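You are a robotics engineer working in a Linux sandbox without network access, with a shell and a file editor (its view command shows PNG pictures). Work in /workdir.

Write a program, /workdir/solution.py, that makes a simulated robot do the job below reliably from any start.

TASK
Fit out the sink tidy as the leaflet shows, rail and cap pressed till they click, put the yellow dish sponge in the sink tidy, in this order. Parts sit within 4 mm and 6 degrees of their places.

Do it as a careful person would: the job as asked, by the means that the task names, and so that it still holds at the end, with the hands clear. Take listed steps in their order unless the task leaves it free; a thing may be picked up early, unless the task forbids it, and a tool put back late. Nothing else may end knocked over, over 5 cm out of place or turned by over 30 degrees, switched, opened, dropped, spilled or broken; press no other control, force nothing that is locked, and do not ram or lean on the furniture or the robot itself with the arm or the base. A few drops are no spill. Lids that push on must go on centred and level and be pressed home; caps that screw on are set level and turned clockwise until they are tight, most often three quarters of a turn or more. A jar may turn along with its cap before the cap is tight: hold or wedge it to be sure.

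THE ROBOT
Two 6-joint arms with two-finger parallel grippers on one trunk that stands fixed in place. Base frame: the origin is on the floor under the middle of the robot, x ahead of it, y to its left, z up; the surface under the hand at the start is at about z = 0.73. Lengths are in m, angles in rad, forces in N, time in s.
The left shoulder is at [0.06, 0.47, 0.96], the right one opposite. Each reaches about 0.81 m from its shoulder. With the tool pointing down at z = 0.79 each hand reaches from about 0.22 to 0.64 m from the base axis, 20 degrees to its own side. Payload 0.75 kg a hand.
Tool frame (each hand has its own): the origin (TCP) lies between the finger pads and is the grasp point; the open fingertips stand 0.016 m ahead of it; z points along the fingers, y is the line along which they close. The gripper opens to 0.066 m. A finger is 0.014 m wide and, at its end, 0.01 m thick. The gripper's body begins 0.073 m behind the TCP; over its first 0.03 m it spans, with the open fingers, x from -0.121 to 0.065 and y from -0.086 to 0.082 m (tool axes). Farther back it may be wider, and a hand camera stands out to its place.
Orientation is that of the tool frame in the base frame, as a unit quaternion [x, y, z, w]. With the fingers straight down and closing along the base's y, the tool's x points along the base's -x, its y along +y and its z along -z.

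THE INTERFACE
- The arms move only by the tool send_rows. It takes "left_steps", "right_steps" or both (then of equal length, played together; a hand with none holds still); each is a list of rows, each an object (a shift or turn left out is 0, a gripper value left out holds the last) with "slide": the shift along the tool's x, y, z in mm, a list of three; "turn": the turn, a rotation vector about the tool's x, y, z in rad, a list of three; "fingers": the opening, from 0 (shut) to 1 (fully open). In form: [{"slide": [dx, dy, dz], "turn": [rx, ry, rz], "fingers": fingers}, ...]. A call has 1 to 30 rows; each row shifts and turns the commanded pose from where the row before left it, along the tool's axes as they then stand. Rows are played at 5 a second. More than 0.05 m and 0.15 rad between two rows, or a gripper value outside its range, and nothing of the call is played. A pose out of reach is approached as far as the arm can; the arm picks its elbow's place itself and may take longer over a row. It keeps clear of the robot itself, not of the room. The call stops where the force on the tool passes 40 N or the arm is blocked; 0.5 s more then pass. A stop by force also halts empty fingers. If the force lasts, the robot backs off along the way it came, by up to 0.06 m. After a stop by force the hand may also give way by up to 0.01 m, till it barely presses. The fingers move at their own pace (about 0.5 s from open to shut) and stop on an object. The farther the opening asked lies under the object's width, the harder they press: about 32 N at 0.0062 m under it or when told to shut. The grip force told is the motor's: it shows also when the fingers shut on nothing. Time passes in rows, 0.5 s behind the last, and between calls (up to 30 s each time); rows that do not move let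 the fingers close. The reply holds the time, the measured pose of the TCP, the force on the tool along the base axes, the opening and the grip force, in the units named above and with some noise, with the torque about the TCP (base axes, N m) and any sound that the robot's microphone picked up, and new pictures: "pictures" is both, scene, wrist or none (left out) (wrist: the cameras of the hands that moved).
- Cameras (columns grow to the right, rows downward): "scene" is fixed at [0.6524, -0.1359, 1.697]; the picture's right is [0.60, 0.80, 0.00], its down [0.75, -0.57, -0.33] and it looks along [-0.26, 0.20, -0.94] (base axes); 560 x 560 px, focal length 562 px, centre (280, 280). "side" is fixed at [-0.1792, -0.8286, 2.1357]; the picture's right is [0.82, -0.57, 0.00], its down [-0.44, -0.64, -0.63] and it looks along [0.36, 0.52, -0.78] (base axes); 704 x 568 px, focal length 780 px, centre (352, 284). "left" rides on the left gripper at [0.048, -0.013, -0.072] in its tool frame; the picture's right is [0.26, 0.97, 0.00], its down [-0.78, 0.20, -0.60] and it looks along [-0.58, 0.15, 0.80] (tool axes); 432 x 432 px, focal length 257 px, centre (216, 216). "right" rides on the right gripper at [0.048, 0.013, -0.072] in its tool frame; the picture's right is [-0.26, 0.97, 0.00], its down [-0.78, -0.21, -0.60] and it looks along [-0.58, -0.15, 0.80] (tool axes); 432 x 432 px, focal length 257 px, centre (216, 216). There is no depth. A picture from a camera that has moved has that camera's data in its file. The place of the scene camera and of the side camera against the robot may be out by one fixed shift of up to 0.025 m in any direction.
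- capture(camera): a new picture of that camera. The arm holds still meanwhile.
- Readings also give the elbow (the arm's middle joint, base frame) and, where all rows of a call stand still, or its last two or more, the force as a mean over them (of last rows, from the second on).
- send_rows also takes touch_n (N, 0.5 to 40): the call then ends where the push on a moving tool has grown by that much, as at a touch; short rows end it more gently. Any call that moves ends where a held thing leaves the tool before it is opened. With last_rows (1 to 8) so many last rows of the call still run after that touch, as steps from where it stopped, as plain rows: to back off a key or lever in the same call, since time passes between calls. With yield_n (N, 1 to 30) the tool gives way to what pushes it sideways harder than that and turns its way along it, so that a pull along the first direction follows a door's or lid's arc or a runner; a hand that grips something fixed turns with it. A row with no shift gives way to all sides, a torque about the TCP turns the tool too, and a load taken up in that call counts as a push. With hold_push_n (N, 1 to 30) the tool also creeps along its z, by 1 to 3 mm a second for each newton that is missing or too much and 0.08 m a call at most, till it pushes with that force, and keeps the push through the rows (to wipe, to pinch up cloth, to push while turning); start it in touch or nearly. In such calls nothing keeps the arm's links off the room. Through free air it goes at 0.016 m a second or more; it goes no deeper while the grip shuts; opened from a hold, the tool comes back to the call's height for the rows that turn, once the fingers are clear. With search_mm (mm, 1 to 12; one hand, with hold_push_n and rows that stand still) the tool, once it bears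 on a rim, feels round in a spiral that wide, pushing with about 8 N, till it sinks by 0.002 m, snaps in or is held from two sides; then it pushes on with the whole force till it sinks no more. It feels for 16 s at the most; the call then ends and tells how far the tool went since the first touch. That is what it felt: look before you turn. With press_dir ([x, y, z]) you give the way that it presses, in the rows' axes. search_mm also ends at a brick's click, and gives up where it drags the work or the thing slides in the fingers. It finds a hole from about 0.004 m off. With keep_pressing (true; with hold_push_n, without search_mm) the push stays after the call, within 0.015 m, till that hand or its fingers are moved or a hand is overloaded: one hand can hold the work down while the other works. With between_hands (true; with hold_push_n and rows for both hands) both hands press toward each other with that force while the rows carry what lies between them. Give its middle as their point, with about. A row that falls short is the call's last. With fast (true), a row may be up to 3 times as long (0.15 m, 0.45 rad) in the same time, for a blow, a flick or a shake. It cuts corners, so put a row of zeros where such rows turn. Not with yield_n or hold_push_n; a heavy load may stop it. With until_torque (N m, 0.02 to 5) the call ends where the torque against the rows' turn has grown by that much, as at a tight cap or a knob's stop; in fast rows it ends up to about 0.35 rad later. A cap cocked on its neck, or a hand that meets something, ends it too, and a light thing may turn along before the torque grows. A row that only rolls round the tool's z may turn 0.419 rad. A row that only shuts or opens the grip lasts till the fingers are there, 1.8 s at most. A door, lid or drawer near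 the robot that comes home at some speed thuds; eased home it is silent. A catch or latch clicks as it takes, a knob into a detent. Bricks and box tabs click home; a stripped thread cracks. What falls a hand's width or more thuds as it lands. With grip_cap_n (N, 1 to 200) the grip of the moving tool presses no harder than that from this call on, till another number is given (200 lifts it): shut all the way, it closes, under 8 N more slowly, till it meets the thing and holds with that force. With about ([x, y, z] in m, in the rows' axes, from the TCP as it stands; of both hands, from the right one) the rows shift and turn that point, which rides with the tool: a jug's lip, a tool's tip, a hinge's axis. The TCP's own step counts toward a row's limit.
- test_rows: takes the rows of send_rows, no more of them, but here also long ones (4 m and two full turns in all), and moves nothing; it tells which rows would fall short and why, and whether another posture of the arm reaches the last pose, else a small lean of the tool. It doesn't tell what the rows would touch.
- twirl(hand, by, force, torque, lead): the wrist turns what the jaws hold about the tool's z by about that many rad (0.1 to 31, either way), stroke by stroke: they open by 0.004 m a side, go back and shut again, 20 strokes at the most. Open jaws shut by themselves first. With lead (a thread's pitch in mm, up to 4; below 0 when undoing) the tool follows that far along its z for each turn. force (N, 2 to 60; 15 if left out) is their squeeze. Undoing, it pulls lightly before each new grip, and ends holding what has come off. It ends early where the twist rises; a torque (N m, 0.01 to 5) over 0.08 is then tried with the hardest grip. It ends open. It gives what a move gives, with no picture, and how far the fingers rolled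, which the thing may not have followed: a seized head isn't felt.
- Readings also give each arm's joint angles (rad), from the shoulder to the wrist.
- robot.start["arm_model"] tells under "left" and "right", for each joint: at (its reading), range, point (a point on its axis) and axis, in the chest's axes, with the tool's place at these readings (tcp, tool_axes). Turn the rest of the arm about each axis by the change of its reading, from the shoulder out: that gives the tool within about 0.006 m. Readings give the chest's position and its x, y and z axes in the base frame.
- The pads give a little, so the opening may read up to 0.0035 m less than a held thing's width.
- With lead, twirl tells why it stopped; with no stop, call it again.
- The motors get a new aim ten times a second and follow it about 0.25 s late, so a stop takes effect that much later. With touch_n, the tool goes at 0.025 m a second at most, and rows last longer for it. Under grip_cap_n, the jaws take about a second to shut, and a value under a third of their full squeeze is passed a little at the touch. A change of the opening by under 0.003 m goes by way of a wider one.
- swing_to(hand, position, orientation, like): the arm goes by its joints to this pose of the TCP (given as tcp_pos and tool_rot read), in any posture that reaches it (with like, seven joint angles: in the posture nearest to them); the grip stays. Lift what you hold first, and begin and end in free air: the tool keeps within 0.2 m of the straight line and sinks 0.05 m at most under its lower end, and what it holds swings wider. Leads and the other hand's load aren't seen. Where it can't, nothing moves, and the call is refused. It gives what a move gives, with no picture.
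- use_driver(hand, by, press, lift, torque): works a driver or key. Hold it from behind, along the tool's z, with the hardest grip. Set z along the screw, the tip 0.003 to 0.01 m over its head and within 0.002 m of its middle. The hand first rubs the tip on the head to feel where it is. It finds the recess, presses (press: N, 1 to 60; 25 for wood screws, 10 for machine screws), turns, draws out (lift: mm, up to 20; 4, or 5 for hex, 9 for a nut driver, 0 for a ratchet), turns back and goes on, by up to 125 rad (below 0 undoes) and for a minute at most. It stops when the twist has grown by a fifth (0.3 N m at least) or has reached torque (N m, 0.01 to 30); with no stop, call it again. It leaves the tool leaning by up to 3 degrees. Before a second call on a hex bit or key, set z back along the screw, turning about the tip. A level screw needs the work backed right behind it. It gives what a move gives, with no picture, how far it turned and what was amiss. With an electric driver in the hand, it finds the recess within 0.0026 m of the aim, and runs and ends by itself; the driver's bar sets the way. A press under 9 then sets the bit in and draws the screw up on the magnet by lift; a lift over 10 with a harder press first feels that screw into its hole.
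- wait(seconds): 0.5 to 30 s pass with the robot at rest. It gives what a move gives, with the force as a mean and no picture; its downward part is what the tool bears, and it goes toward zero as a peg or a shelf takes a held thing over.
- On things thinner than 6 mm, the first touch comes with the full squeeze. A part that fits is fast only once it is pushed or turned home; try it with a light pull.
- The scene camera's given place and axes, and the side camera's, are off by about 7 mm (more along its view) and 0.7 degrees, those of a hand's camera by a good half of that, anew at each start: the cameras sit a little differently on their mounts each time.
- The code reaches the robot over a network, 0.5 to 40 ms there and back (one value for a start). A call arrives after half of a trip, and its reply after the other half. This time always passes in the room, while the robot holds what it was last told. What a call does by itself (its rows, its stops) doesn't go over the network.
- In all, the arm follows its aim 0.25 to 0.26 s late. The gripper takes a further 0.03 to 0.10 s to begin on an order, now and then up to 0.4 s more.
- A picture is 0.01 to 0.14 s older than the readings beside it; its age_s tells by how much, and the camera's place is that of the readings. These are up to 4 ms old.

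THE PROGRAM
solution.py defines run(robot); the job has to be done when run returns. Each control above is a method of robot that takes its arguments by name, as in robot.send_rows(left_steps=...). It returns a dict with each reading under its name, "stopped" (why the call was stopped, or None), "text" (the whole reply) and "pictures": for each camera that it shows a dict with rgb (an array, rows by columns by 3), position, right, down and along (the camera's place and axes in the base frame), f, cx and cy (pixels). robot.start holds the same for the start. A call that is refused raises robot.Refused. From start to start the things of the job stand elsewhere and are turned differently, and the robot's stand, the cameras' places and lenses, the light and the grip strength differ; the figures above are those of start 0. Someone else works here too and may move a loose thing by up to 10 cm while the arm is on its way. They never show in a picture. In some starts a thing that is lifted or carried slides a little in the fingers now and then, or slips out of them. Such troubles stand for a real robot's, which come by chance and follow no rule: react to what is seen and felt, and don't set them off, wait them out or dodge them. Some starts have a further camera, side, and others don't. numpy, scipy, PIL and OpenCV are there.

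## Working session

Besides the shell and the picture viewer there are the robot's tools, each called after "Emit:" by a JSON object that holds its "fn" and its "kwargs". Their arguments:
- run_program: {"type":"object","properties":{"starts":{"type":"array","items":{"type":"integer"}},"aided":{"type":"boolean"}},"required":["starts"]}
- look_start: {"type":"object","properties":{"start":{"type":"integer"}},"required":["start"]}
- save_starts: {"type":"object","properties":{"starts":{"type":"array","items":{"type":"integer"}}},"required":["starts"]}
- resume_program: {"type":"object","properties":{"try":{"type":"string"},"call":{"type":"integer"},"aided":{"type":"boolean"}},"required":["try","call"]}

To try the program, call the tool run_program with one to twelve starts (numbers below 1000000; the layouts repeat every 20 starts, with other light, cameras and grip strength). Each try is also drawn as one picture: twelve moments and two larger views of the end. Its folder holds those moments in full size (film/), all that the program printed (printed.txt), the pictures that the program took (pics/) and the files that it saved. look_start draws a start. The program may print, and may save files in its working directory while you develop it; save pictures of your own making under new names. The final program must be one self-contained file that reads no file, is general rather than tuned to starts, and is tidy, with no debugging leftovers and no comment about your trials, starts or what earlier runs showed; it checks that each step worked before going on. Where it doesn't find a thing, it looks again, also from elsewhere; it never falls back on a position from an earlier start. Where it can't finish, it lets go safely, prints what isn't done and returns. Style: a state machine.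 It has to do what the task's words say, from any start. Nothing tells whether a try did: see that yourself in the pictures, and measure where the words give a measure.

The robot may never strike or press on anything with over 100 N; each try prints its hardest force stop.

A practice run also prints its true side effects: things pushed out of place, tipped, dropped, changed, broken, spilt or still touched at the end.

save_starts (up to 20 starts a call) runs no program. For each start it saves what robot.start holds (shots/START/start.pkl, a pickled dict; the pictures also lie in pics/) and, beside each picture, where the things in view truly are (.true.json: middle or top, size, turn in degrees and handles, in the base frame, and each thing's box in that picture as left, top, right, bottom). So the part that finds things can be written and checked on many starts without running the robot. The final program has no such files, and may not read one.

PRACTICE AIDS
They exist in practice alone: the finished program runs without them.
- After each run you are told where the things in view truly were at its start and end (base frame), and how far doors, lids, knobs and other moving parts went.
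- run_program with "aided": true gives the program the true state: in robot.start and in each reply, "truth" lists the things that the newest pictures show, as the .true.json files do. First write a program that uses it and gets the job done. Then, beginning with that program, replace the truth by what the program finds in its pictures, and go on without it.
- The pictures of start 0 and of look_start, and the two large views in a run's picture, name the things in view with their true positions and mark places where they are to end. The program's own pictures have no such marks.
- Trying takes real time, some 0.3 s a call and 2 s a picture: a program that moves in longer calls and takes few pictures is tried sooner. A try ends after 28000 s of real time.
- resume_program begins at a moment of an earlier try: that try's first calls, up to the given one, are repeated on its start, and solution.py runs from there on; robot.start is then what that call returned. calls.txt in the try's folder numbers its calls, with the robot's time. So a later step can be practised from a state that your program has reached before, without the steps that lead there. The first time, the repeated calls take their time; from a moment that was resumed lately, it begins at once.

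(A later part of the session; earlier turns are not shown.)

```bash
cd /workdir && ls && ls src dev runs && wc -l src/*.py && cat py
```

```text
dev
leaf.py
pics
py
runs
shots
solution.py
src
start0
tab.py
v
dev:
ba.py
ba1.py
ba2.py
ba3.py
ba4.py
ba5.py
dim.json
err.py
err2.py
fm.py
fric.py
g0.py
g1.py
g2.py
g3.py
g4.py
kin.py
kin0.py
lib.py
lib0.py
models.py
mont.py
ov0.py
st.pkl
stiff.py

runs:
002_start2
003_start2
004_start2
005_start0
005_start13
005_start6
006_start13
007_start13
008_start13
009_start13
010_start13

src:
a_geom.py
b_shape.py
c_models.py
d_view.py
e_kin.py
f_belief.py
g_find.py
   89 src/a_geom.py
   75 src/b_shape.py
   83 src/c_models.py
  155 src/d_view.py
   45 src/e_kin.py
  232 src/f_belief.py
  115 src/g_find.py
  794 total
#!/bin/bash
export MALLOC_MMAP_THRESHOLD_=1000000000 MALLOC_TRIM_THRESHOLD_=2000000000 OPENBLAS_NUM_THREADS=1 PYTHONPATH=/workdir/dev:$PYTHONPATH
exec python3 "$@"
```

```bash
cd /workdir && cat src/a_geom.py src/b_shape.py src/c_models.py
```

```text
from copy import deepcopy

import cv2
import numpy as np
from scipy.ndimage import distance_transform_edt, map_coordinates, maximum_filter
from scipy.spatial import ConvexHull
from scipy.spatial.transform import Rotation

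DEG = np.pi / 180
MM = 0.001
TABLE_Z = 0.73
UP = np.array([0.0, 0.0, 1.0])
HANDS = ("left", "right")
inv = np.linalg.inv
norm = np.linalg.norm


# ---------------------------------------------------------------- poses

def rot(v):
    return cv2.Rodrigues(np.asarray(v, float))[0]


def rotvec(T):
    return Rotation.from_matrix(T[:3, :3]).as_rotvec()


def pose(R=None, p=(0, 0, 0)):
    T = np.eye(4)
    if R is not None:
        T[:3, :3] = R
    T[:3, 3] = p
    return T


def shift(x, y=None, z=None):
    return pose(None, x if y is None else (x, y, z))


def rx(a):
    c, s = np.cos(a), np.sin(a)
    return np.array([[1, 0, 0], [0, c, -s], [0, s, c]])


def ry(a):
    c, s = np.cos(a), np.sin(a)
    return np.array([[c, 0, s], [0, 1, 0], [-s, 0, c]])


def rz(a):
    c, s = np.cos(a), np.sin(a)
    return np.array([[c, -s, 0], [s, c, 0], [0, 0, 1]])


def on_table(x, y, yaw=0.0):
    return pose(rz(yaw), (x, y, TABLE_Z))


def yaw_of(T):
    return np.arctan2(T[1, 0], T[0, 0])


def tilt_of(T):
    return np.arccos(np.clip(T[2, 2], -1, 1))


def wrap(a, period=2 * np.pi):
    return (a + period / 2) % period - period / 2


def apply(T, points):
    return np.asarray(points, float) @ T[:3, :3].T + T[:3, 3]


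def nudge(T, d):
    """T shifted by d[:3] and turned by d[3:] about its own origin, in base axes."""
    return pose(rot(d[3:]) @ T[:3, :3], T[:3, 3] + d[:3])


def gap(A, B):
    """The nudge that takes A to B."""
    return np.r_[B[:3, 3] - A[:3, 3], rotvec(B @ inv(A))]


def tool_pose(p, yaw=0.0, pitch=0.0, roll=0.0):
    """Fingers down, turned by yaw; pitch leans them to the way the camera faces, roll sideways."""
    return pose(rz(yaw) @ ry(np.pi - pitch) @ rx(roll), p)


# ---------------------------------------------------------------- shapes

NOTHING, BLUE, ORANGE, WOOD, BLACK, YELLOW, PALE, STEEL, SLOT, RIM, HOLE, CHROME, BRISTLE, INK, MASK = range(15)


class Shape:
    """A rigid union of convex solids, each given as (material, corner points)."""

    def __init__(self, solids):
        self.points = np.vstack([p for _, p in solids])
        self.material = np.array([m for m, _ in solids])
        planes, first, edges, faces, owner, count = [], [], [], [], [], 0
        for k, (_, points) in enumerate(solids):
            hull = ConvexHull(points)
            first.append(sum(map(len, planes)))
            planes.append(np.unique(hull.equations.round(6), axis=0))
            for i, j in np.argwhere(hull.neighbors > np.arange(len(hull.neighbors))[:, None]):
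                a, b = hull.equations[i], hull.equations[hull.neighbors[i, j]]
                if a[:3] @ b[:3] < 0.99999:
                    edges.append(np.delete(hull.simplices[i], j) + count)
                    faces.append((a, b))
                    owner.append(k)
            count += len(points)
        self.planes, self.first = np.vstack(planes), np.array(first)
        self.edges, self.faces, self.owner = np.array(edges), np.array(faces), np.array(owner)
        self.centres = np.array([np.mean(p, axis=0) for _, p in solids])
        self.middle = (self.points.min(0) + self.points.max(0)) / 2
        self.radius = norm(self.points - self.middle, axis=1).max()

    def cast(self, origin, rays):
        """Depth and solid that each ray meets first; inf where it meets none."""
        depth, solid = np.full(len(rays), np.inf), np.zeros(len(rays), int)
        near = norm(np.cross(rays, self.middle - origin), axis=1) < self.radius * norm(rays, axis=1)
        if near.any():
            slope = self.planes[:, :3].astype("f4") @ rays[near].T.astype("f4") + np.float32(1e-12)
            t = -(self.planes @ np.r_[origin, 1]).astype("f4")[:, None] / slope
            enter = np.maximum.reduceat(np.where(slope < 0, t, -9), self.first)
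            leave = np.minimum.reduceat(np.where(slope > 0, t, 9), self.first)
            enter = np.where((enter < leave) & (enter > 0), enter, np.inf)
            depth[near], solid[near] = enter.min(0), enter.argmin(0)
        return depth, solid

    def distance(self, points):
        """A lower bound of each point's distance from the shape, below zero inside."""
        return np.maximum.reduceat(self.planes[:, :3] @ points.T + self.planes[:, 3:], self.first).min(0)


def box(x0, x1, y0, y1, z0, z1):
    return MM * np.array([(x, y, z) for x in (x0, x1) for y in (y0, y1) for z in (z0, z1)], float)


def disc(r, z, x=0.0, y=0.0, n=24):
    a = np.arange(n) * 2 * np.pi / n
    r = r * (1 + 3.3 / n ** 2)
    return MM * np.c_[x + r * np.cos(a), y + r * np.sin(a), np.full(n, z)]


def turned(profile, x=0.0, y=0.0, n=24):
    """A convex solid of revolution from (radius, height) pairs."""
    return np.vstack([disc(r, z, x, y, n) for r, z in profile])


def rounded(hx, hy, r, z, x=0.0, y=0.0):
    a = np.array([k * 90 + j * 30 for k in range(4) for j in range(4)]) * DEG
    sx, sy = np.repeat([1, -1, -1, 1], 4), np.repeat([1, 1, -1, -1], 4)
    return MM * np.c_[x + sx * (hx - r) + r * np.cos(a), y + sy * (hy - r) + r * np.sin(a), np.full(16, z)]


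def rod(a, b, r, n=16):
    a, b = np.array(a, float) * MM, np.array(b, float) * MM
    u = (b - a) / norm(b - a)
    circle = disc(r, 0, n=n) @ np.array([np.cross([0, 1, 0], u), [0, 1, 0], u])
    return np.vstack([a + circle, b + circle])


# ---------------------------------------------------------------- the things, in mm

def tidy_solids():
    """Origin under the middle of the body; x points to the pockets, y to the sockets."""
    rings = [rounded(124.8, 62.2, 4, 0), rounded(128, 65.7, 5, 32.1), rounded(128, 65.7, 5, 34.1),
             rounded(126.8, 64.5, 3.8, 35.1), rounded(122.3, 59.7, 1.5, 1.5), rounded(124, 61.7, 1, 35.1)]
    pieces = [[4 * k + j for j in range(4)] for k in range(4)] + [[4 * k + 3, (4 * k + 4) % 16] for k in range(4)]
    solids = [(BLUE, np.vstack([ring[piece] for ring in rings])) for piece in pieces]
    solids += [(BLUE, box(-123, 123, -60, 60, 1.5, 3)),
               (BLUE, box(62.3, 65.9, -61, 61, 1, 34.2)), (RIM, box(62.3, 65.9, -57, 57, 34.2, 34.25)),
               (BLUE, box(64.1, 124, -1.8, 1.8, 1, 34.2)), (RIM, box(68, 120, -1.8, 1.8, 34.2, 34.25))]
    for x in (-106.2, 44.0):
        solids += [(BLUE, turned([(9, 0), (9, 34.3)], x, 73.6, 16)), (HOLE, turned([(4.2, 34.3), (4.2, 34.35)], x, 73.6, 16))]
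    return solids


def grid_solids():
    solids = [(STEEL, box(-89.1, 89.1, -57.5, 57.5, 3.3, 4.8))]
    for s in (1, -1):
        solids += [(SLOT, box(x - 1.5, x + 1.5, s * 5.2, s * 48.9, 4.8, 4.85)) for x in np.linspace(-70, 70, 11)]
        tab = [rounded(5.8 - e, 18 - e, 3.5 - e, z, s * 87) for e, z in ((2, 41.8), (0, 43.8), (0, 57.1), (2, 59.1))]
        solids += [(BLACK, np.vstack(tab)), (MASK, box(s * 84, s * 87, -16, 16, 4.8, 41.8))]
    return solids


def rail_solids():
    """Origin midway between the feet of the legs."""
    bend = [(58.7 + 16.3 * np.cos(a), 98.3 + 16.3 * np.sin(a)) for a in np.linspace(0, np.pi / 2, 4)]
    wire = [(75, 0)] + bend + [(44.8, 114.6)]
    return [(BLACK, rod((-44.8, 0, 114.6), (44.8, 0, 114.6), 7.2))] + [
        (CHROME, rod((s * a[0], 0, a[1]), (s * b[0], 0, b[1]), 3.7, 12)) for s in (1, -1) for a, b in zip(wire, wire[1:])]


def bowl_solids():
    bands = ((STEEL, ((98, 0), (94, 0), (123, 73), (119, 73))), (RIM, ((124, 73), (118, 73), (124, 74), (118, 74))))
    return [(material, MM * np.array([(r * np.cos(b), r * np.sin(b), z) for b in (a, a + np.pi / 12) for r, z in band]))
            for a in np.arange(24) * np.pi / 12 for material, band in bands]


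def leaflet_solids():
    """A card that leans back from its lower edge, with the larger drawings on it."""
    lean = ry(-60 * DEG).T
    drawing = np.array([(h, y, z) for h, y in ((3, 45), (25, 18), (0, -45), (-27, -18)) for z in (0, 0.5)])
    centres = ((196, 152), (187, 52), (176, -49), (182, -150), (52, 53), (60, -50), (64, -151))
    return [(PALE, box(0, 306, -210, 210, -3, 0) @ lean)] + [(INK, MM * (drawing + (h, y, 0)) @ lean) for h, y in centres]


def finger_solids(side):
    """In the tool frame, with the pad at y = 0."""
    tip = [(x, y, 15.6) for x in (-1.1, 8.8) for y in (-0.1, 1.6)]
    middle = [(x, y, -25) for x in (-15.3, 17) for y in (3.7, 19)]
    root = [(x, y, z) for x, z, ys in ((25, -37, (5, 19)), (30, -49, (6, 25)), (-26, -56, (7, 24)), (10, -67, (8, 24)))
            for y in ys]
    return [(BLACK, MM * np.array(tip + middle) * [1, side, 1]), (MASK, MM * np.array(middle + root) * [1, side, 1])]


SHAPES = {name: Shape(solids) for name, solids in {
    "tidy": tidy_solids(),
    "grid": grid_solids(),
    "rail": rail_solids(),
    "block": [(WOOD, box(-94.5, 94.5, -24.8, 24.8, 0, 39.3))],
    "bottle": [(ORANGE, turned([(23.5, 0), (25.7, 3), (25.7, 37.2)])), (PALE, turned([(25.7, 37.2), (25.7, 71.6)])),
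               (ORANGE, turned([(25.7, 71.6), (25.7, 78.1), (23.8, 83.5), (14.4, 92.8)])),
               (ORANGE, turned([(13.8, 92.8), (13.8, 96.9)], n=16)),
               (ORANGE, turned([(9.2, 96.9), (9.2, 105.1), (8, 106.3)], n=16))],
    "cap": [(BLACK, turned([(13.6, 0), (13.6, 16.6), (12.6, 17.6)])), (BLACK, turned([(4.5, 17.6), (3.8, 26.4)], n=12))],
    "brush": [(BRISTLE, turned([(24.6, 0), (20.8, 23.7)])),
              (WOOD, turned([(20.8, 23.7), (22.8, 26.7), (22.8, 35.8), (12.4, 43.4)])),
              (WOOD, turned([(12.4, 48.8), (18.7, 56.6), (18.6, 72.1), (11.6, 77), (4, 78)])),
              (MASK, turned([(12, 43.4), (12, 48.8)], n=12))],
    "sponge": [(YELLOW, box(-43, 43, -27, 27, 0, 32))],
    "other sponge": [(BLUE, box(-43, 43, -27, 27, 0, 32))],
    "bowl": bowl_solids(),
    "leaflet": leaflet_solids(),
    "stand": [(MASK, box(-300, 178, -640, 640, 790, 833))],
    "finger+": finger_solids(1),
    "finger-": finger_solids(-1),
    "gripper": [(MASK, box(-22, 22, -86, 86, -100, -73)), (MASK, box(-121, -20, -28, 28, -135, -73)),
                (MASK, box(-30, 30, -38, 38, -225, -90))],
    "lens": [(MASK, box(20, 66, -32, 32, -105, -73))],
    "forearm": [(MASK, box(-30, 300, -38, 38, -30, 30))],
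    "upper arm": [(MASK, box(-35, 35, -45, 45, -30, 330))],
}.items()}
```

```bash
cd /workdir && cat src/d_view.py src/e_kin.py
```

```text
# ---------------------------------------------------------------- pictures

def ramp(x, low, high):
    return np.clip((x - low) / (high - low), 0, 1)


def looks_like(colour):
    """How well white-balanced colours fit each material, from 0 to 1."""
    r, g, b = np.moveaxis(colour, -1, 0)
    cold = (b - r) / (b + r + 0.12)
    blue, warm = ramp(cold, 0.05, 0.13), ramp(-cold, 0.08, 0.18)
    green = (g + 0.02) / (r + 0.02)
    grey = (1 - blue) * (1 - warm)
    black = ramp(g, 0.52, 0.36) * (1 - warm) * ramp(cold, 0.16, 0.09)
    pale = grey * ramp(g, 0.3, 0.45)
    one = np.ones_like(r)
    return np.stack([one, blue, warm * ramp(green, 0.76, 0.66), warm * ramp(green, 0.58, 0.66) * ramp(green, 1.0, 0.92),
                     black, warm * ramp(green, 0.9, 0.98), pale, np.maximum(pale, 0.5 * blue), 1 - warm, blue, 1 - warm, one,
                     ramp(-cold, 0.02, 0.08), ramp(g, 0.85, 0.65), one], -1)


class View:
    """One picture, with the place of its camera as the robot gave it."""

    def __init__(self, name, picture):
        self.name = name
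        self.given = pose(np.array([picture[k] for k in ("right", "down", "along")]).T, picture["position"])
        self.given[:3, :3] = rot(rotvec(self.given))
        self.T = self.given.copy()
        self.f, self.centre = picture["f"], np.array([picture["cx"], picture["cy"]]) - 0.5
        self.rgb = picture["rgb"]
        self.size = np.array(self.rgb.shape[1::-1])
        self.white = self.table_colour()

    def table_colour(self):
        """The colour of the bare table, or failing that of the pale parts of the picture."""
        pixels = np.mgrid[0:self.size[0]:6, 0:self.size[1]:6].reshape(2, -1).T
        colours = self.rgb[pixels[:, 1], pixels[:, 0]].astype(float)
        spots = self.on_plane(pixels, TABLE_Z)
        pale = (np.ptp(colours, axis=1) < 0.26 * colours.max(1)) & (colours[:, 1] > 0.6 * np.percentile(colours[:, 1], 93))
        table = pale & (abs(spots[:, 0] - 0.48) < 0.24) & (abs(spots[:, 1]) < 0.45)
        colours = colours[table if table.sum() > 150 else pale if pale.any() else slice(None)]
        return np.median(colours[colours[:, 1] >= np.percentile(colours[:, 1], 35)], axis=0) + 1

    def project(self, points):
        local = (np.asarray(points) - self.T[:3, 3]) @ self.T[:3, :3]
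        return local[..., :2] / np.maximum(local[..., 2:], 1e-3) * self.f + self.centre

    def depth(self, points):
        return (np.asarray(points) - self.T[:3, 3]) @ self.T[:3, 2]

    def rays(self, pixels):
        flat = (np.asarray(pixels, float) - self.centre) / self.f
        return np.concatenate([flat, np.ones_like(flat[..., :1])], -1) @ self.T[:3, :3].T

    def on_plane(self, pixels, z):
        rays = self.rays(pixels)
        return self.T[:3, 3] + rays * (z - self.T[2, 3]) / np.minimum(rays[..., 2:], -1e-3)

    def inside(self, pixels, margin=0):
        return np.all((pixels >= margin) & (pixels <= self.size - 1 - margin), axis=-1)

    def sample(self, pixels):
        """White-balanced colours at the pixels."""
        return np.stack([map_coordinates(self.rgb[..., c], [pixels[..., 1], pixels[..., 0]], "f4", order=1, mode="nearest")
                         for c in range(3)], -1) / self.white

    def cast(self, scene, pixels):
        """Depth, scene entry and material seen at the pixels; scene lists (shape, pose)."""
        rays = self.rays(pixels)
        depth, which, material = np.full(len(rays), np.inf), np.full(len(rays), -1), np.zeros(len(rays), int)
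        for k, (shape, T) in enumerate(scene):
            d, solid = shape.cast(apply(inv(T), self.T[:3, 3]), rays @ T[:3, :3])
            hit = d < depth
            depth[hit], which[hit], material[hit] = d[hit], k, shape.material[solid[hit]]
        return depth, which, material


class Outline:
    """Points on the visible outlines of one shape in one view, and the picture's edges that match them."""

    def __init__(self, view, scene, k, spacing=4.0):
        shape, T = scene[k]
        facing = shape.faces @ np.r_[apply(inv(T), view.T[:3, 3]), 1] > 0
        index = np.flatnonzero((facing[:, 0] != facing[:, 1]) & (shape.material[shape.owner] != MASK))
        ends = apply(T, shape.points[shape.edges[index]])
        depth = view.depth(ends)
        index, ends = index[depth.min(1) > 0.015], ends[depth.min(1) > 0.015]
        length = np.minimum(norm(np.diff(view.project(ends), axis=1)[:, 0], axis=1), 1000)
        marks = np.arange(spacing / 2, length.sum(), spacing)
        e = np.searchsorted(np.cumsum(length), marks)
        self.edge, self.along = index[e], (np.cumsum(length)[e] - marks) / length[e]
        corners = shape.points[shape.edges[self.edge]]
        self.local = corners[:, 0] + self.along[:, None] * (corners[:, 1] - corners[:, 0])
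        points = apply(T, self.local)
        self.pixel = view.project(points)
        tangent = np.diff(view.project(ends[e]), axis=1)[:, 0]
        self.normal = tangent[:, ::-1] * [1, -1] / (norm(tangent, axis=1)[:, None] + 1e-9)
        inward = view.project(points + 0.01 * (apply(T, shape.centres[shape.owner[self.edge]]) - points)) - self.pixel
        self.normal *= np.where((inward * self.normal).sum(1) > 0, -1, 1)[:, None]
        self.inner = shape.material[shape.owner[self.edge]]
        self.keep(view.inside(self.pixel, 3))
        n, depth = len(self.edge), view.depth(apply(T, self.local))
        d, which, material = view.cast(scene, np.vstack([self.pixel + s * self.normal for s in (-0.4, 0.4, 2.0)]))
        d, which, material = d.reshape(3, n), which.reshape(3, n), material.reshape(3, n)
        self.outer = material[1]
        seen = (which[0] == k) & (material[0] == self.inner) & (d[0] > depth - 0.004) & (d[1] > depth - 0.004)
        self.keep(seen & (material[1] == material[2]) & contrasts(self.inner, self.outer))

    def keep(self, chosen):
        for key, value in vars(self).items():
            setattr(self, key, value[chosen])

    def match(self, view, reach):
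        """Looks up to reach pixels to both sides of each point for an edge with the right colours."""
        steps = np.arange(-np.ceil(reach) - 2.5, np.ceil(reach) + 2.6, 0.5)
        line = self.pixel[:, None] + steps[:, None] * self.normal[:, None]
        side = (self.normal[:, ::-1] * [1, -1])[:, None]
        colour = sum(view.sample(line + s * side) for s in (-1, 0, 1)) / 3
        n, rows = len(steps), np.arange(len(self.pixel))
        change = colour[:, 5:n - 3] - colour[:, 3:n - 5]
        light = change.mean(2)
        strength = np.sqrt(light ** 2 + 4 * ((change - light[..., None]) ** 2).mean(2))
        fits = looks_like(colour)
        inner, outer = fits[rows, :, self.inner], fits[rows, :, self.outer]
        fit = np.maximum(inner[:, :n - 8], inner[:, 1:n - 7]) * np.maximum(outer[:, 8:], outer[:, 7:-1])
        own = np.isin(self.inner, COLOURED) & (self.outer == NOTHING)
        fit[own] *= (1 - np.minimum(inner[own, 8:], inner[own, 7:-1])) * ramp(colour[own, 8:, 1], 0.2, 0.33)
        darker = np.isin(self.inner, (BLACK, SLOT, HOLE))
        fit[darker] *= light[darker] > 0
        fit[self.inner == RIM] *= light[self.inner == RIM] < 0
        peak = (strength[:, 1:-1] >= strength[:, :-2]) & (strength[:, 1:-1] > strength[:, 2:])
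        quality = peak * fit[:, 1:-1] * np.sqrt(ramp(strength[:, 1:-1], 0.015, 0.2)) * view.inside(line[:, 5:-5], 2)
        best = (quality * np.exp(-0.5 * (steps[5:-5] / (0.7 * reach)) ** 2)).argmax(1)
        a, b, c = (strength[rows, best + j] for j in range(3))
        self.offset = steps[best + 5] + 0.25 * (a - c) / np.minimum(a - 2 * b + c, -1e-9) * peak[rows, best]
        self.quality = np.where(quality[rows, best] > 0.2, quality[rows, best], 0)
        self.target = self.pixel + self.offset[:, None] * self.normal
        return self

    def agreed(self):
        """For each plainly visible point, whether the picture has its edge where the model has it."""
        plain = ~np.isin(self.inner, (BRISTLE, RIM, STEEL))
        return ((self.quality > 0) & (abs(self.offset) < 1.2))[plain]


COLOURED = (BLUE, ORANGE, WOOD, BLACK, YELLOW, BRISTLE)


def contrasts(inner, outer):
    """Whether an outline between these two materials shows in a picture."""
    alike = (inner == outer) | (outer == MASK) | ((inner == PALE) & (outer == NOTHING)) | (inner == RIM) & (outer != BLUE)
    return ~(alike | (inner == BLUE) & np.isin(outer, (RIM, HOLE)))


# ---------------------------------------------------------------- arm geometry

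UPPER_ARM, ELBOW_BEND, FOREARM, WRIST = np.hypot(0.3, 0.06), np.arctan2(0.06, 0.3), 0.3, 0.1997
LOWEST_JOINTS = np.array([-2.0, -1.0, 0.5, -1.9, 0.25, -2.9])
HIGHEST_JOINTS = np.array([2.0, 1.15, 2.6, 1.9, 2.1, 2.9])
FLANGE = ry(np.pi / 2)
SHOULDER = {"left": np.array([0.06, 0.47, 0.96]), "right": np.array([0.06, -0.47, 0.96])}


def links(hand, q):
    """Poses of upper arm, forearm and tool at these joint angles, and the tool's Jacobian."""
    upper = pose(rz(q[0]) @ ry(q[1] + ELBOW_BEND), SHOULDER[hand])
    fore = pose(rz(q[0]) @ ry(q[1] + q[2] - np.pi / 2), upper[:3, 3] + UPPER_ARM * upper[:3, 2])
    wrist = fore[:3, 3] + FOREARM * fore[:3, 0]
    R = fore[:3, :3] @ rx(q[3]) @ ry(q[4])
    tool = pose(R @ rx(q[5]) @ FLANGE, wrist + WRIST * R[:, 0])
    axes = np.array([UP, upper[:3, 1], upper[:3, 1], fore[:3, 0], R[:, 1], R[:, 0]])
    pivots = np.array([upper[:3, 3], upper[:3, 3], fore[:3, 3], wrist, wrist, wrist])
    return upper, fore, tool, np.vstack([np.cross(axes, tool[:3, 3] - pivots).T, axes.T])


def forward(hand, q):
    return links(hand, q)[2]


def backward(hand, T):
    """Joint angles for a tool pose; out of reach the arm is stretched towards it."""
    wrist = T[:3, 3] - WRIST * T[:3, 2] - SHOULDER[hand]
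    d = np.clip(norm(wrist), 0.05, UPPER_ARM + FOREARM - 1e-5)
    waist = np.arctan2(wrist[1], wrist[0])
    lift = np.arccos(wrist[2] / norm(wrist)) - np.arccos((UPPER_ARM ** 2 + d ** 2 - FOREARM ** 2) / (2 * UPPER_ARM * d))
    elbow = np.pi - np.arccos((UPPER_ARM ** 2 + FOREARM ** 2 - d ** 2) / (2 * UPPER_ARM * FOREARM))
    M = (rz(waist) @ ry(lift + elbow - np.pi / 2)).T @ T[:3, :3] @ FLANGE.T
    return np.array([waist, lift - ELBOW_BEND, elbow + ELBOW_BEND, np.arctan2(M[1, 0], -M[2, 0]),
                     np.arccos(np.clip(M[0, 0], -1, 1)), np.arctan2(M[0, 1], M[0, 2])])


def room_in_joints(q):
    return min((q - LOWEST_JOINTS).min(), (HIGHEST_JOINTS - q).min())


def read_pose(reply, hand):
    return pose(Rotation.from_quat(reply[hand + "_tool_rot"]).as_matrix(), reply[hand + "_tcp_pos"])
```

```bash
cd /workdir && cat src/f_belief.py
```

```text
# ---------------------------------------------------------------- what is believed about the world

def spread(shift_mm, turn_deg):
    return np.r_[np.broadcast_to(shift_mm, 3) * MM, np.broadcast_to(turn_deg, 3) * DEG]


def lever(p):
    """How a nudge of a frame moves a frame fixed to it at the offset p."""
    A = np.eye(6)
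    A[:3, 3:] = np.cross(p, np.eye(3))
    return A


def both(R):
    return np.kron(np.eye(2), R)


class Belief:
    """One Kalman filter over the arms' flaws, the cameras' mounts and the poses of all things.

    Every frame hangs on a parent: the table (None), a hand, or another thing.
    """

    def __init__(self, start):
        self.parent, self.local, self.slot, self.P = {}, {}, {}, np.zeros((0, 0))
        self.joints, self.width, self.offsets, self.mount = {}, {}, {}, {}
        self.things, self.whites = [], {}
        self.take(start)
        for hand in HANDS:
            self.offsets[hand] = np.zeros(6)
            self.reserve(hand + " joints", np.full(6, 0.035))
            self.hang(hand + " base", None, on_table(0.4, 0), spread(3, 0.3))
            self.hang(hand, None, np.eye(4), spread(2, 0.3))
            self.mount[hand] = inv(read_pose(start, hand)) @ View(hand, start["pictures"][hand]).given
            self.hang(hand + " camera", hand, self.mount[hand], spread(2.5, 0.3))
            usual = backward(hand, tool_pose((0.42, SHOULDER[hand][1] / 3, 0.82)))
            J = self.tool(hand, usual)[1][:3]
            self.refine(lambda k: [(J, np.zeros(3), np.full(3, 0.007 ** -2))], 1)
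        self.hang("stand", None, np.eye(4), spread(1, 0.1))
        for name, picture in start["pictures"].items():
            if name not in HANDS:
                self.hang(name + " camera", None, View(name, picture).given, spread(16, 0.6))

    def save(self):
        return deepcopy(vars(self))

    def restore(self, state):
        vars(self).update(deepcopy(state))

    def take(self, reply):
        """Notes the arms' readings; each move leaves the tool a little less certain."""
        for hand in HANDS:
            q = backward(hand, read_pose(reply, hand))
            if hand in self.slot:
                self.loosen(hand, spread(0.35, 0.09) * np.sqrt(min(1, abs(q - self.joints[hand]).max() / 0.1)))
            self.joints[hand], self.width[hand] = q, reply[hand + "_width"]

    def view(self, name, picture):
        view = View(name, picture)
        self.whites.setdefault(name, []).append(view.white)
        view.white = np.median(self.whites[name], axis=0)
        if name in HANDS:
            self.joints[name] = backward(name, view.given @ inv(self.mount[name]))
        view.T = self.pose(name + " camera")
        return view

    def reserve(self, name, sigma):
        if name not in self.slot:
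            self.slot[name] = slice(len(self.P), len(self.P) + 6)
            self.P = np.pad(self.P, (0, 6))
        self.P[self.slot[name]] = self.P[:, self.slot[name]] = 0
        self.loosen(name, sigma)

    def loosen(self, name, sigma):
        self.P[self.slot[name], self.slot[name]] += np.diag(np.square(sigma))

    def hang(self, name, parent, local, sigma):
        self.parent[name], self.local[name] = parent, local.copy()
        self.reserve(name, sigma)
        if name in SHAPES and name not in self.things:
            self.things.append(name)

    def rehang(self, name, parent):
        """Gives a thing another parent and keeps what is known of its pose."""
        T, J = self.locate(name)
        frame, K = self.locate(parent)
        A = np.eye(len(self.P))
        A[self.slot[name]] = both(frame[:3, :3].T) @ (J - lever(T[:3, 3] - frame[:3, 3]) @ K)
        self.P = A @ self.P @ A.T
        self.parent[name], self.local[name] = parent, inv(frame) @ T

    def forget(self, name):
        if name in self.things:
            self.things.remove(name)

    def tool(self, hand, q):
        """The true tool pose at read joint angles, and its Jacobian."""
        base = self.local[hand + " base"]
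        frame = base @ inv(on_table(0.4, 0))
        _, _, T, arm = links(hand, q + self.offsets[hand])
        T, J = frame @ T, np.zeros((6, len(self.P)))
        J[:, self.slot[hand + " joints"]] = both(frame[:3, :3]) @ arm
        J[:, self.slot[hand + " base"]] = lever(T[:3, 3] - base[:3, 3])
        J[:, self.slot[hand]] = both(T[:3, :3])
        return T @ self.local[hand], J

    def joints_for(self, hand, T):
        """The readings at which the tool truly has this pose."""
        frame = self.local[hand + " base"] @ inv(on_table(0.4, 0))
        return backward(hand, inv(frame) @ T @ inv(self.local[hand])) - self.offsets[hand]

    def locate(self, name):
        """A frame's pose in the base frame, and how it changes with the filter's state."""
        if name is None:
            return np.eye(4), np.zeros((6, len(self.P)))
        if name in HANDS:
            return self.tool(name, self.joints[name])
        frame, J = self.locate(self.parent[name])
        T = frame @ self.local[name]
        J = lever(T[:3, 3] - frame[:3, 3]) @ J
        J[:, self.slot[name]] += both(frame[:3, :3])
        return T, J

    def pose(self, name):
        return self.locate(name)[0]

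    def doubt(self, name, other=None, point=(0, 0, 0)):
        """The largest standard deviation of a point of one frame against another frame."""
        (T, J), (frame, K) = self.locate(name), self.locate(other)
        p = apply(T, point)
        D = (lever(p - T[:3, 3]) @ J - lever(p - frame[:3, 3]) @ K)[:3]
        return np.sqrt(np.linalg.eigvalsh(D @ self.P @ D.T)[-1])

    def robot_parts(self, hand):
        T, half = self.pose(hand), self.width[hand] / 2
        upper, fore, _, _ = links(hand, self.joints[hand] + self.offsets[hand])
        parts = {"finger+": T @ shift(0, half, 0), "finger-": T @ shift(0, -half, 0), "gripper": T, "lens": T,
                 "forearm": fore, "upper arm": upper}
        return {(hand, part): (SHAPES[part], T) for part, T in parts.items()}

    def scene(self, view):
        """Everything that a camera may see, as name: (shape, pose)."""
        scene = {name: (SHAPES[name], self.pose(name)) for name in self.things}
        for hand in HANDS:
            scene.update({key: part for key, part in self.robot_parts(hand).items()
                          if hand != view.name or "finger" in key[1]})
        return scene

    def refine(self, measure, rounds):
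        """An iterated update; measure(k) lists (Jacobian, residual, weight) at the present estimate."""
        prior, moved = inv(self.P), np.zeros(len(self.P))
        for k in range(rounds):
            H, b = prior.copy(), -prior @ moved
            for J, residual, weight in measure(k):
                H += J.T @ (weight[:, None] * J)
                b += J.T @ (weight * residual)
            step = np.linalg.solve(H, b)
            moved += step
            self.local = {name: nudge(T, step[self.slot[name]]) for name, T in self.local.items()}
            self.offsets = {hand: q + step[self.slot[hand + " joints"]] for hand, q in self.offsets.items()}
        self.P = inv(H)
        self.P = (self.P + self.P.T) / 2

    def pixel_jacobian(self, view, frame, points, normals):
        """How points riding on a frame move along the normals in a picture."""
        (T, J), (camera, K) = self.locate(frame), self.locate(view.name + " camera")
        flat = (view.project(points) - view.centre) / view.f
        g = np.c_[normals, -(flat * normals).sum(1)] * (view.f / view.depth(points))[:, None] @ camera[:3, :3].T
        return np.c_[g, np.cross(points - T[:3, 3], g)] @ J - np.c_[g, np.cross(points - camera[:3, 3], g)] @ K

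    def pin(self, view, name, seen):
        """Draws the estimate towards the rough pose at which a search saw a thing in a view."""
        shape = SHAPES[name]
        local = np.repeat(shape.middle + 0.5 * shape.radius * np.array([[1, 0, 0], [-1, 0, 0], [0, 1, 0], [0, -1, 0]]), 2, 0)
        targets, normals = view.project(apply(seen, local)), np.tile(np.eye(2), (4, 1))

        def measure(k):
            view.T = self.pose(view.name + " camera")
            points = apply(self.pose(name), local)
            offsets = ((targets - view.project(points)) * normals).sum(1)
            return [(self.pixel_jacobian(view, name, points, normals), offsets, np.full(8, 2.5 ** -2))]
        self.refine(measure, 3)
        view.T = self.pose(view.name + " camera")

    def fit(self, views, names):
        """Fits the outlines of the named things; tells for each (points in sight, share that match)."""
        reach, outlines = {}, {}

        def measure(k):
            for view in views:
                view.T = self.pose(view.name + " camera")
                scene = self.scene(view)
                for key in names:
                    outline = Outline(view, list(scene.values()), list(scene).index(key))
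                    if len(outline.pixel) < 6:
                        continue
                    points = apply(scene[key][1], outline.local)
                    J = self.pixel_jacobian(view, key if key in SHAPES else key[0], points, outline.normal)
                    if (view, key) not in reach:
                        reach[view, key] = min(2 + 3 * np.sqrt(((J @ self.P) * J).sum(1).max()), 24)
                    r = max(2.5, reach[view, key] * 0.6 ** k * (k < FIT_ROUNDS - 1))
                    outlines[view, key] = outline.match(view, r)
                    weight = outline.quality / (1 + (outline.offset / max(0.6, r / 3)) ** 2)
                    weight *= np.where(np.isin(outline.inner, FAINT), 0.3, 1) * ((outline.inner != SLOT) | (r < 5))
                    yield J, outline.offset, weight / max(0.35, r / 7) ** 2 / (1 + weight.sum() / 25)
        self.refine(measure, FIT_ROUNDS)
        for view in views:
            view.T = self.pose(view.name + " camera")
            view.outlines = {key: outline for (seen_in, key), outline in outlines.items() if seen_in is view}
        agreed = {key: np.concatenate([[]] + [v.outlines[key].agreed() for v in views if key in v.outlines]) for key in names}
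        return {key: (len(a), a.mean()) for key, a in agreed.items() if len(a)}

    def observe(self, views, names):
        """Fits the things that are where they were thought to be; returns these, and those that are not."""
        names, missed = [name for name in names if name in self.things], set()
        before = self.save()
        while True:
            support = self.fit(views, names)
            worst = min(support, key=lambda name: support[name][1], default=None)
            if worst is None or support[worst][1] >= MIN_SUPPORT:
                return {name for name in support if support[name][0] >= 15}, missed
            self.restore(before)
            names.remove(worst)
            if support[worst][0] >= 15:
                missed.add(worst)


FIT_ROUNDS = 6
MIN_SUPPORT = 0.45
FAINT = (CHROME, BRISTLE, RIM, STEEL)
```

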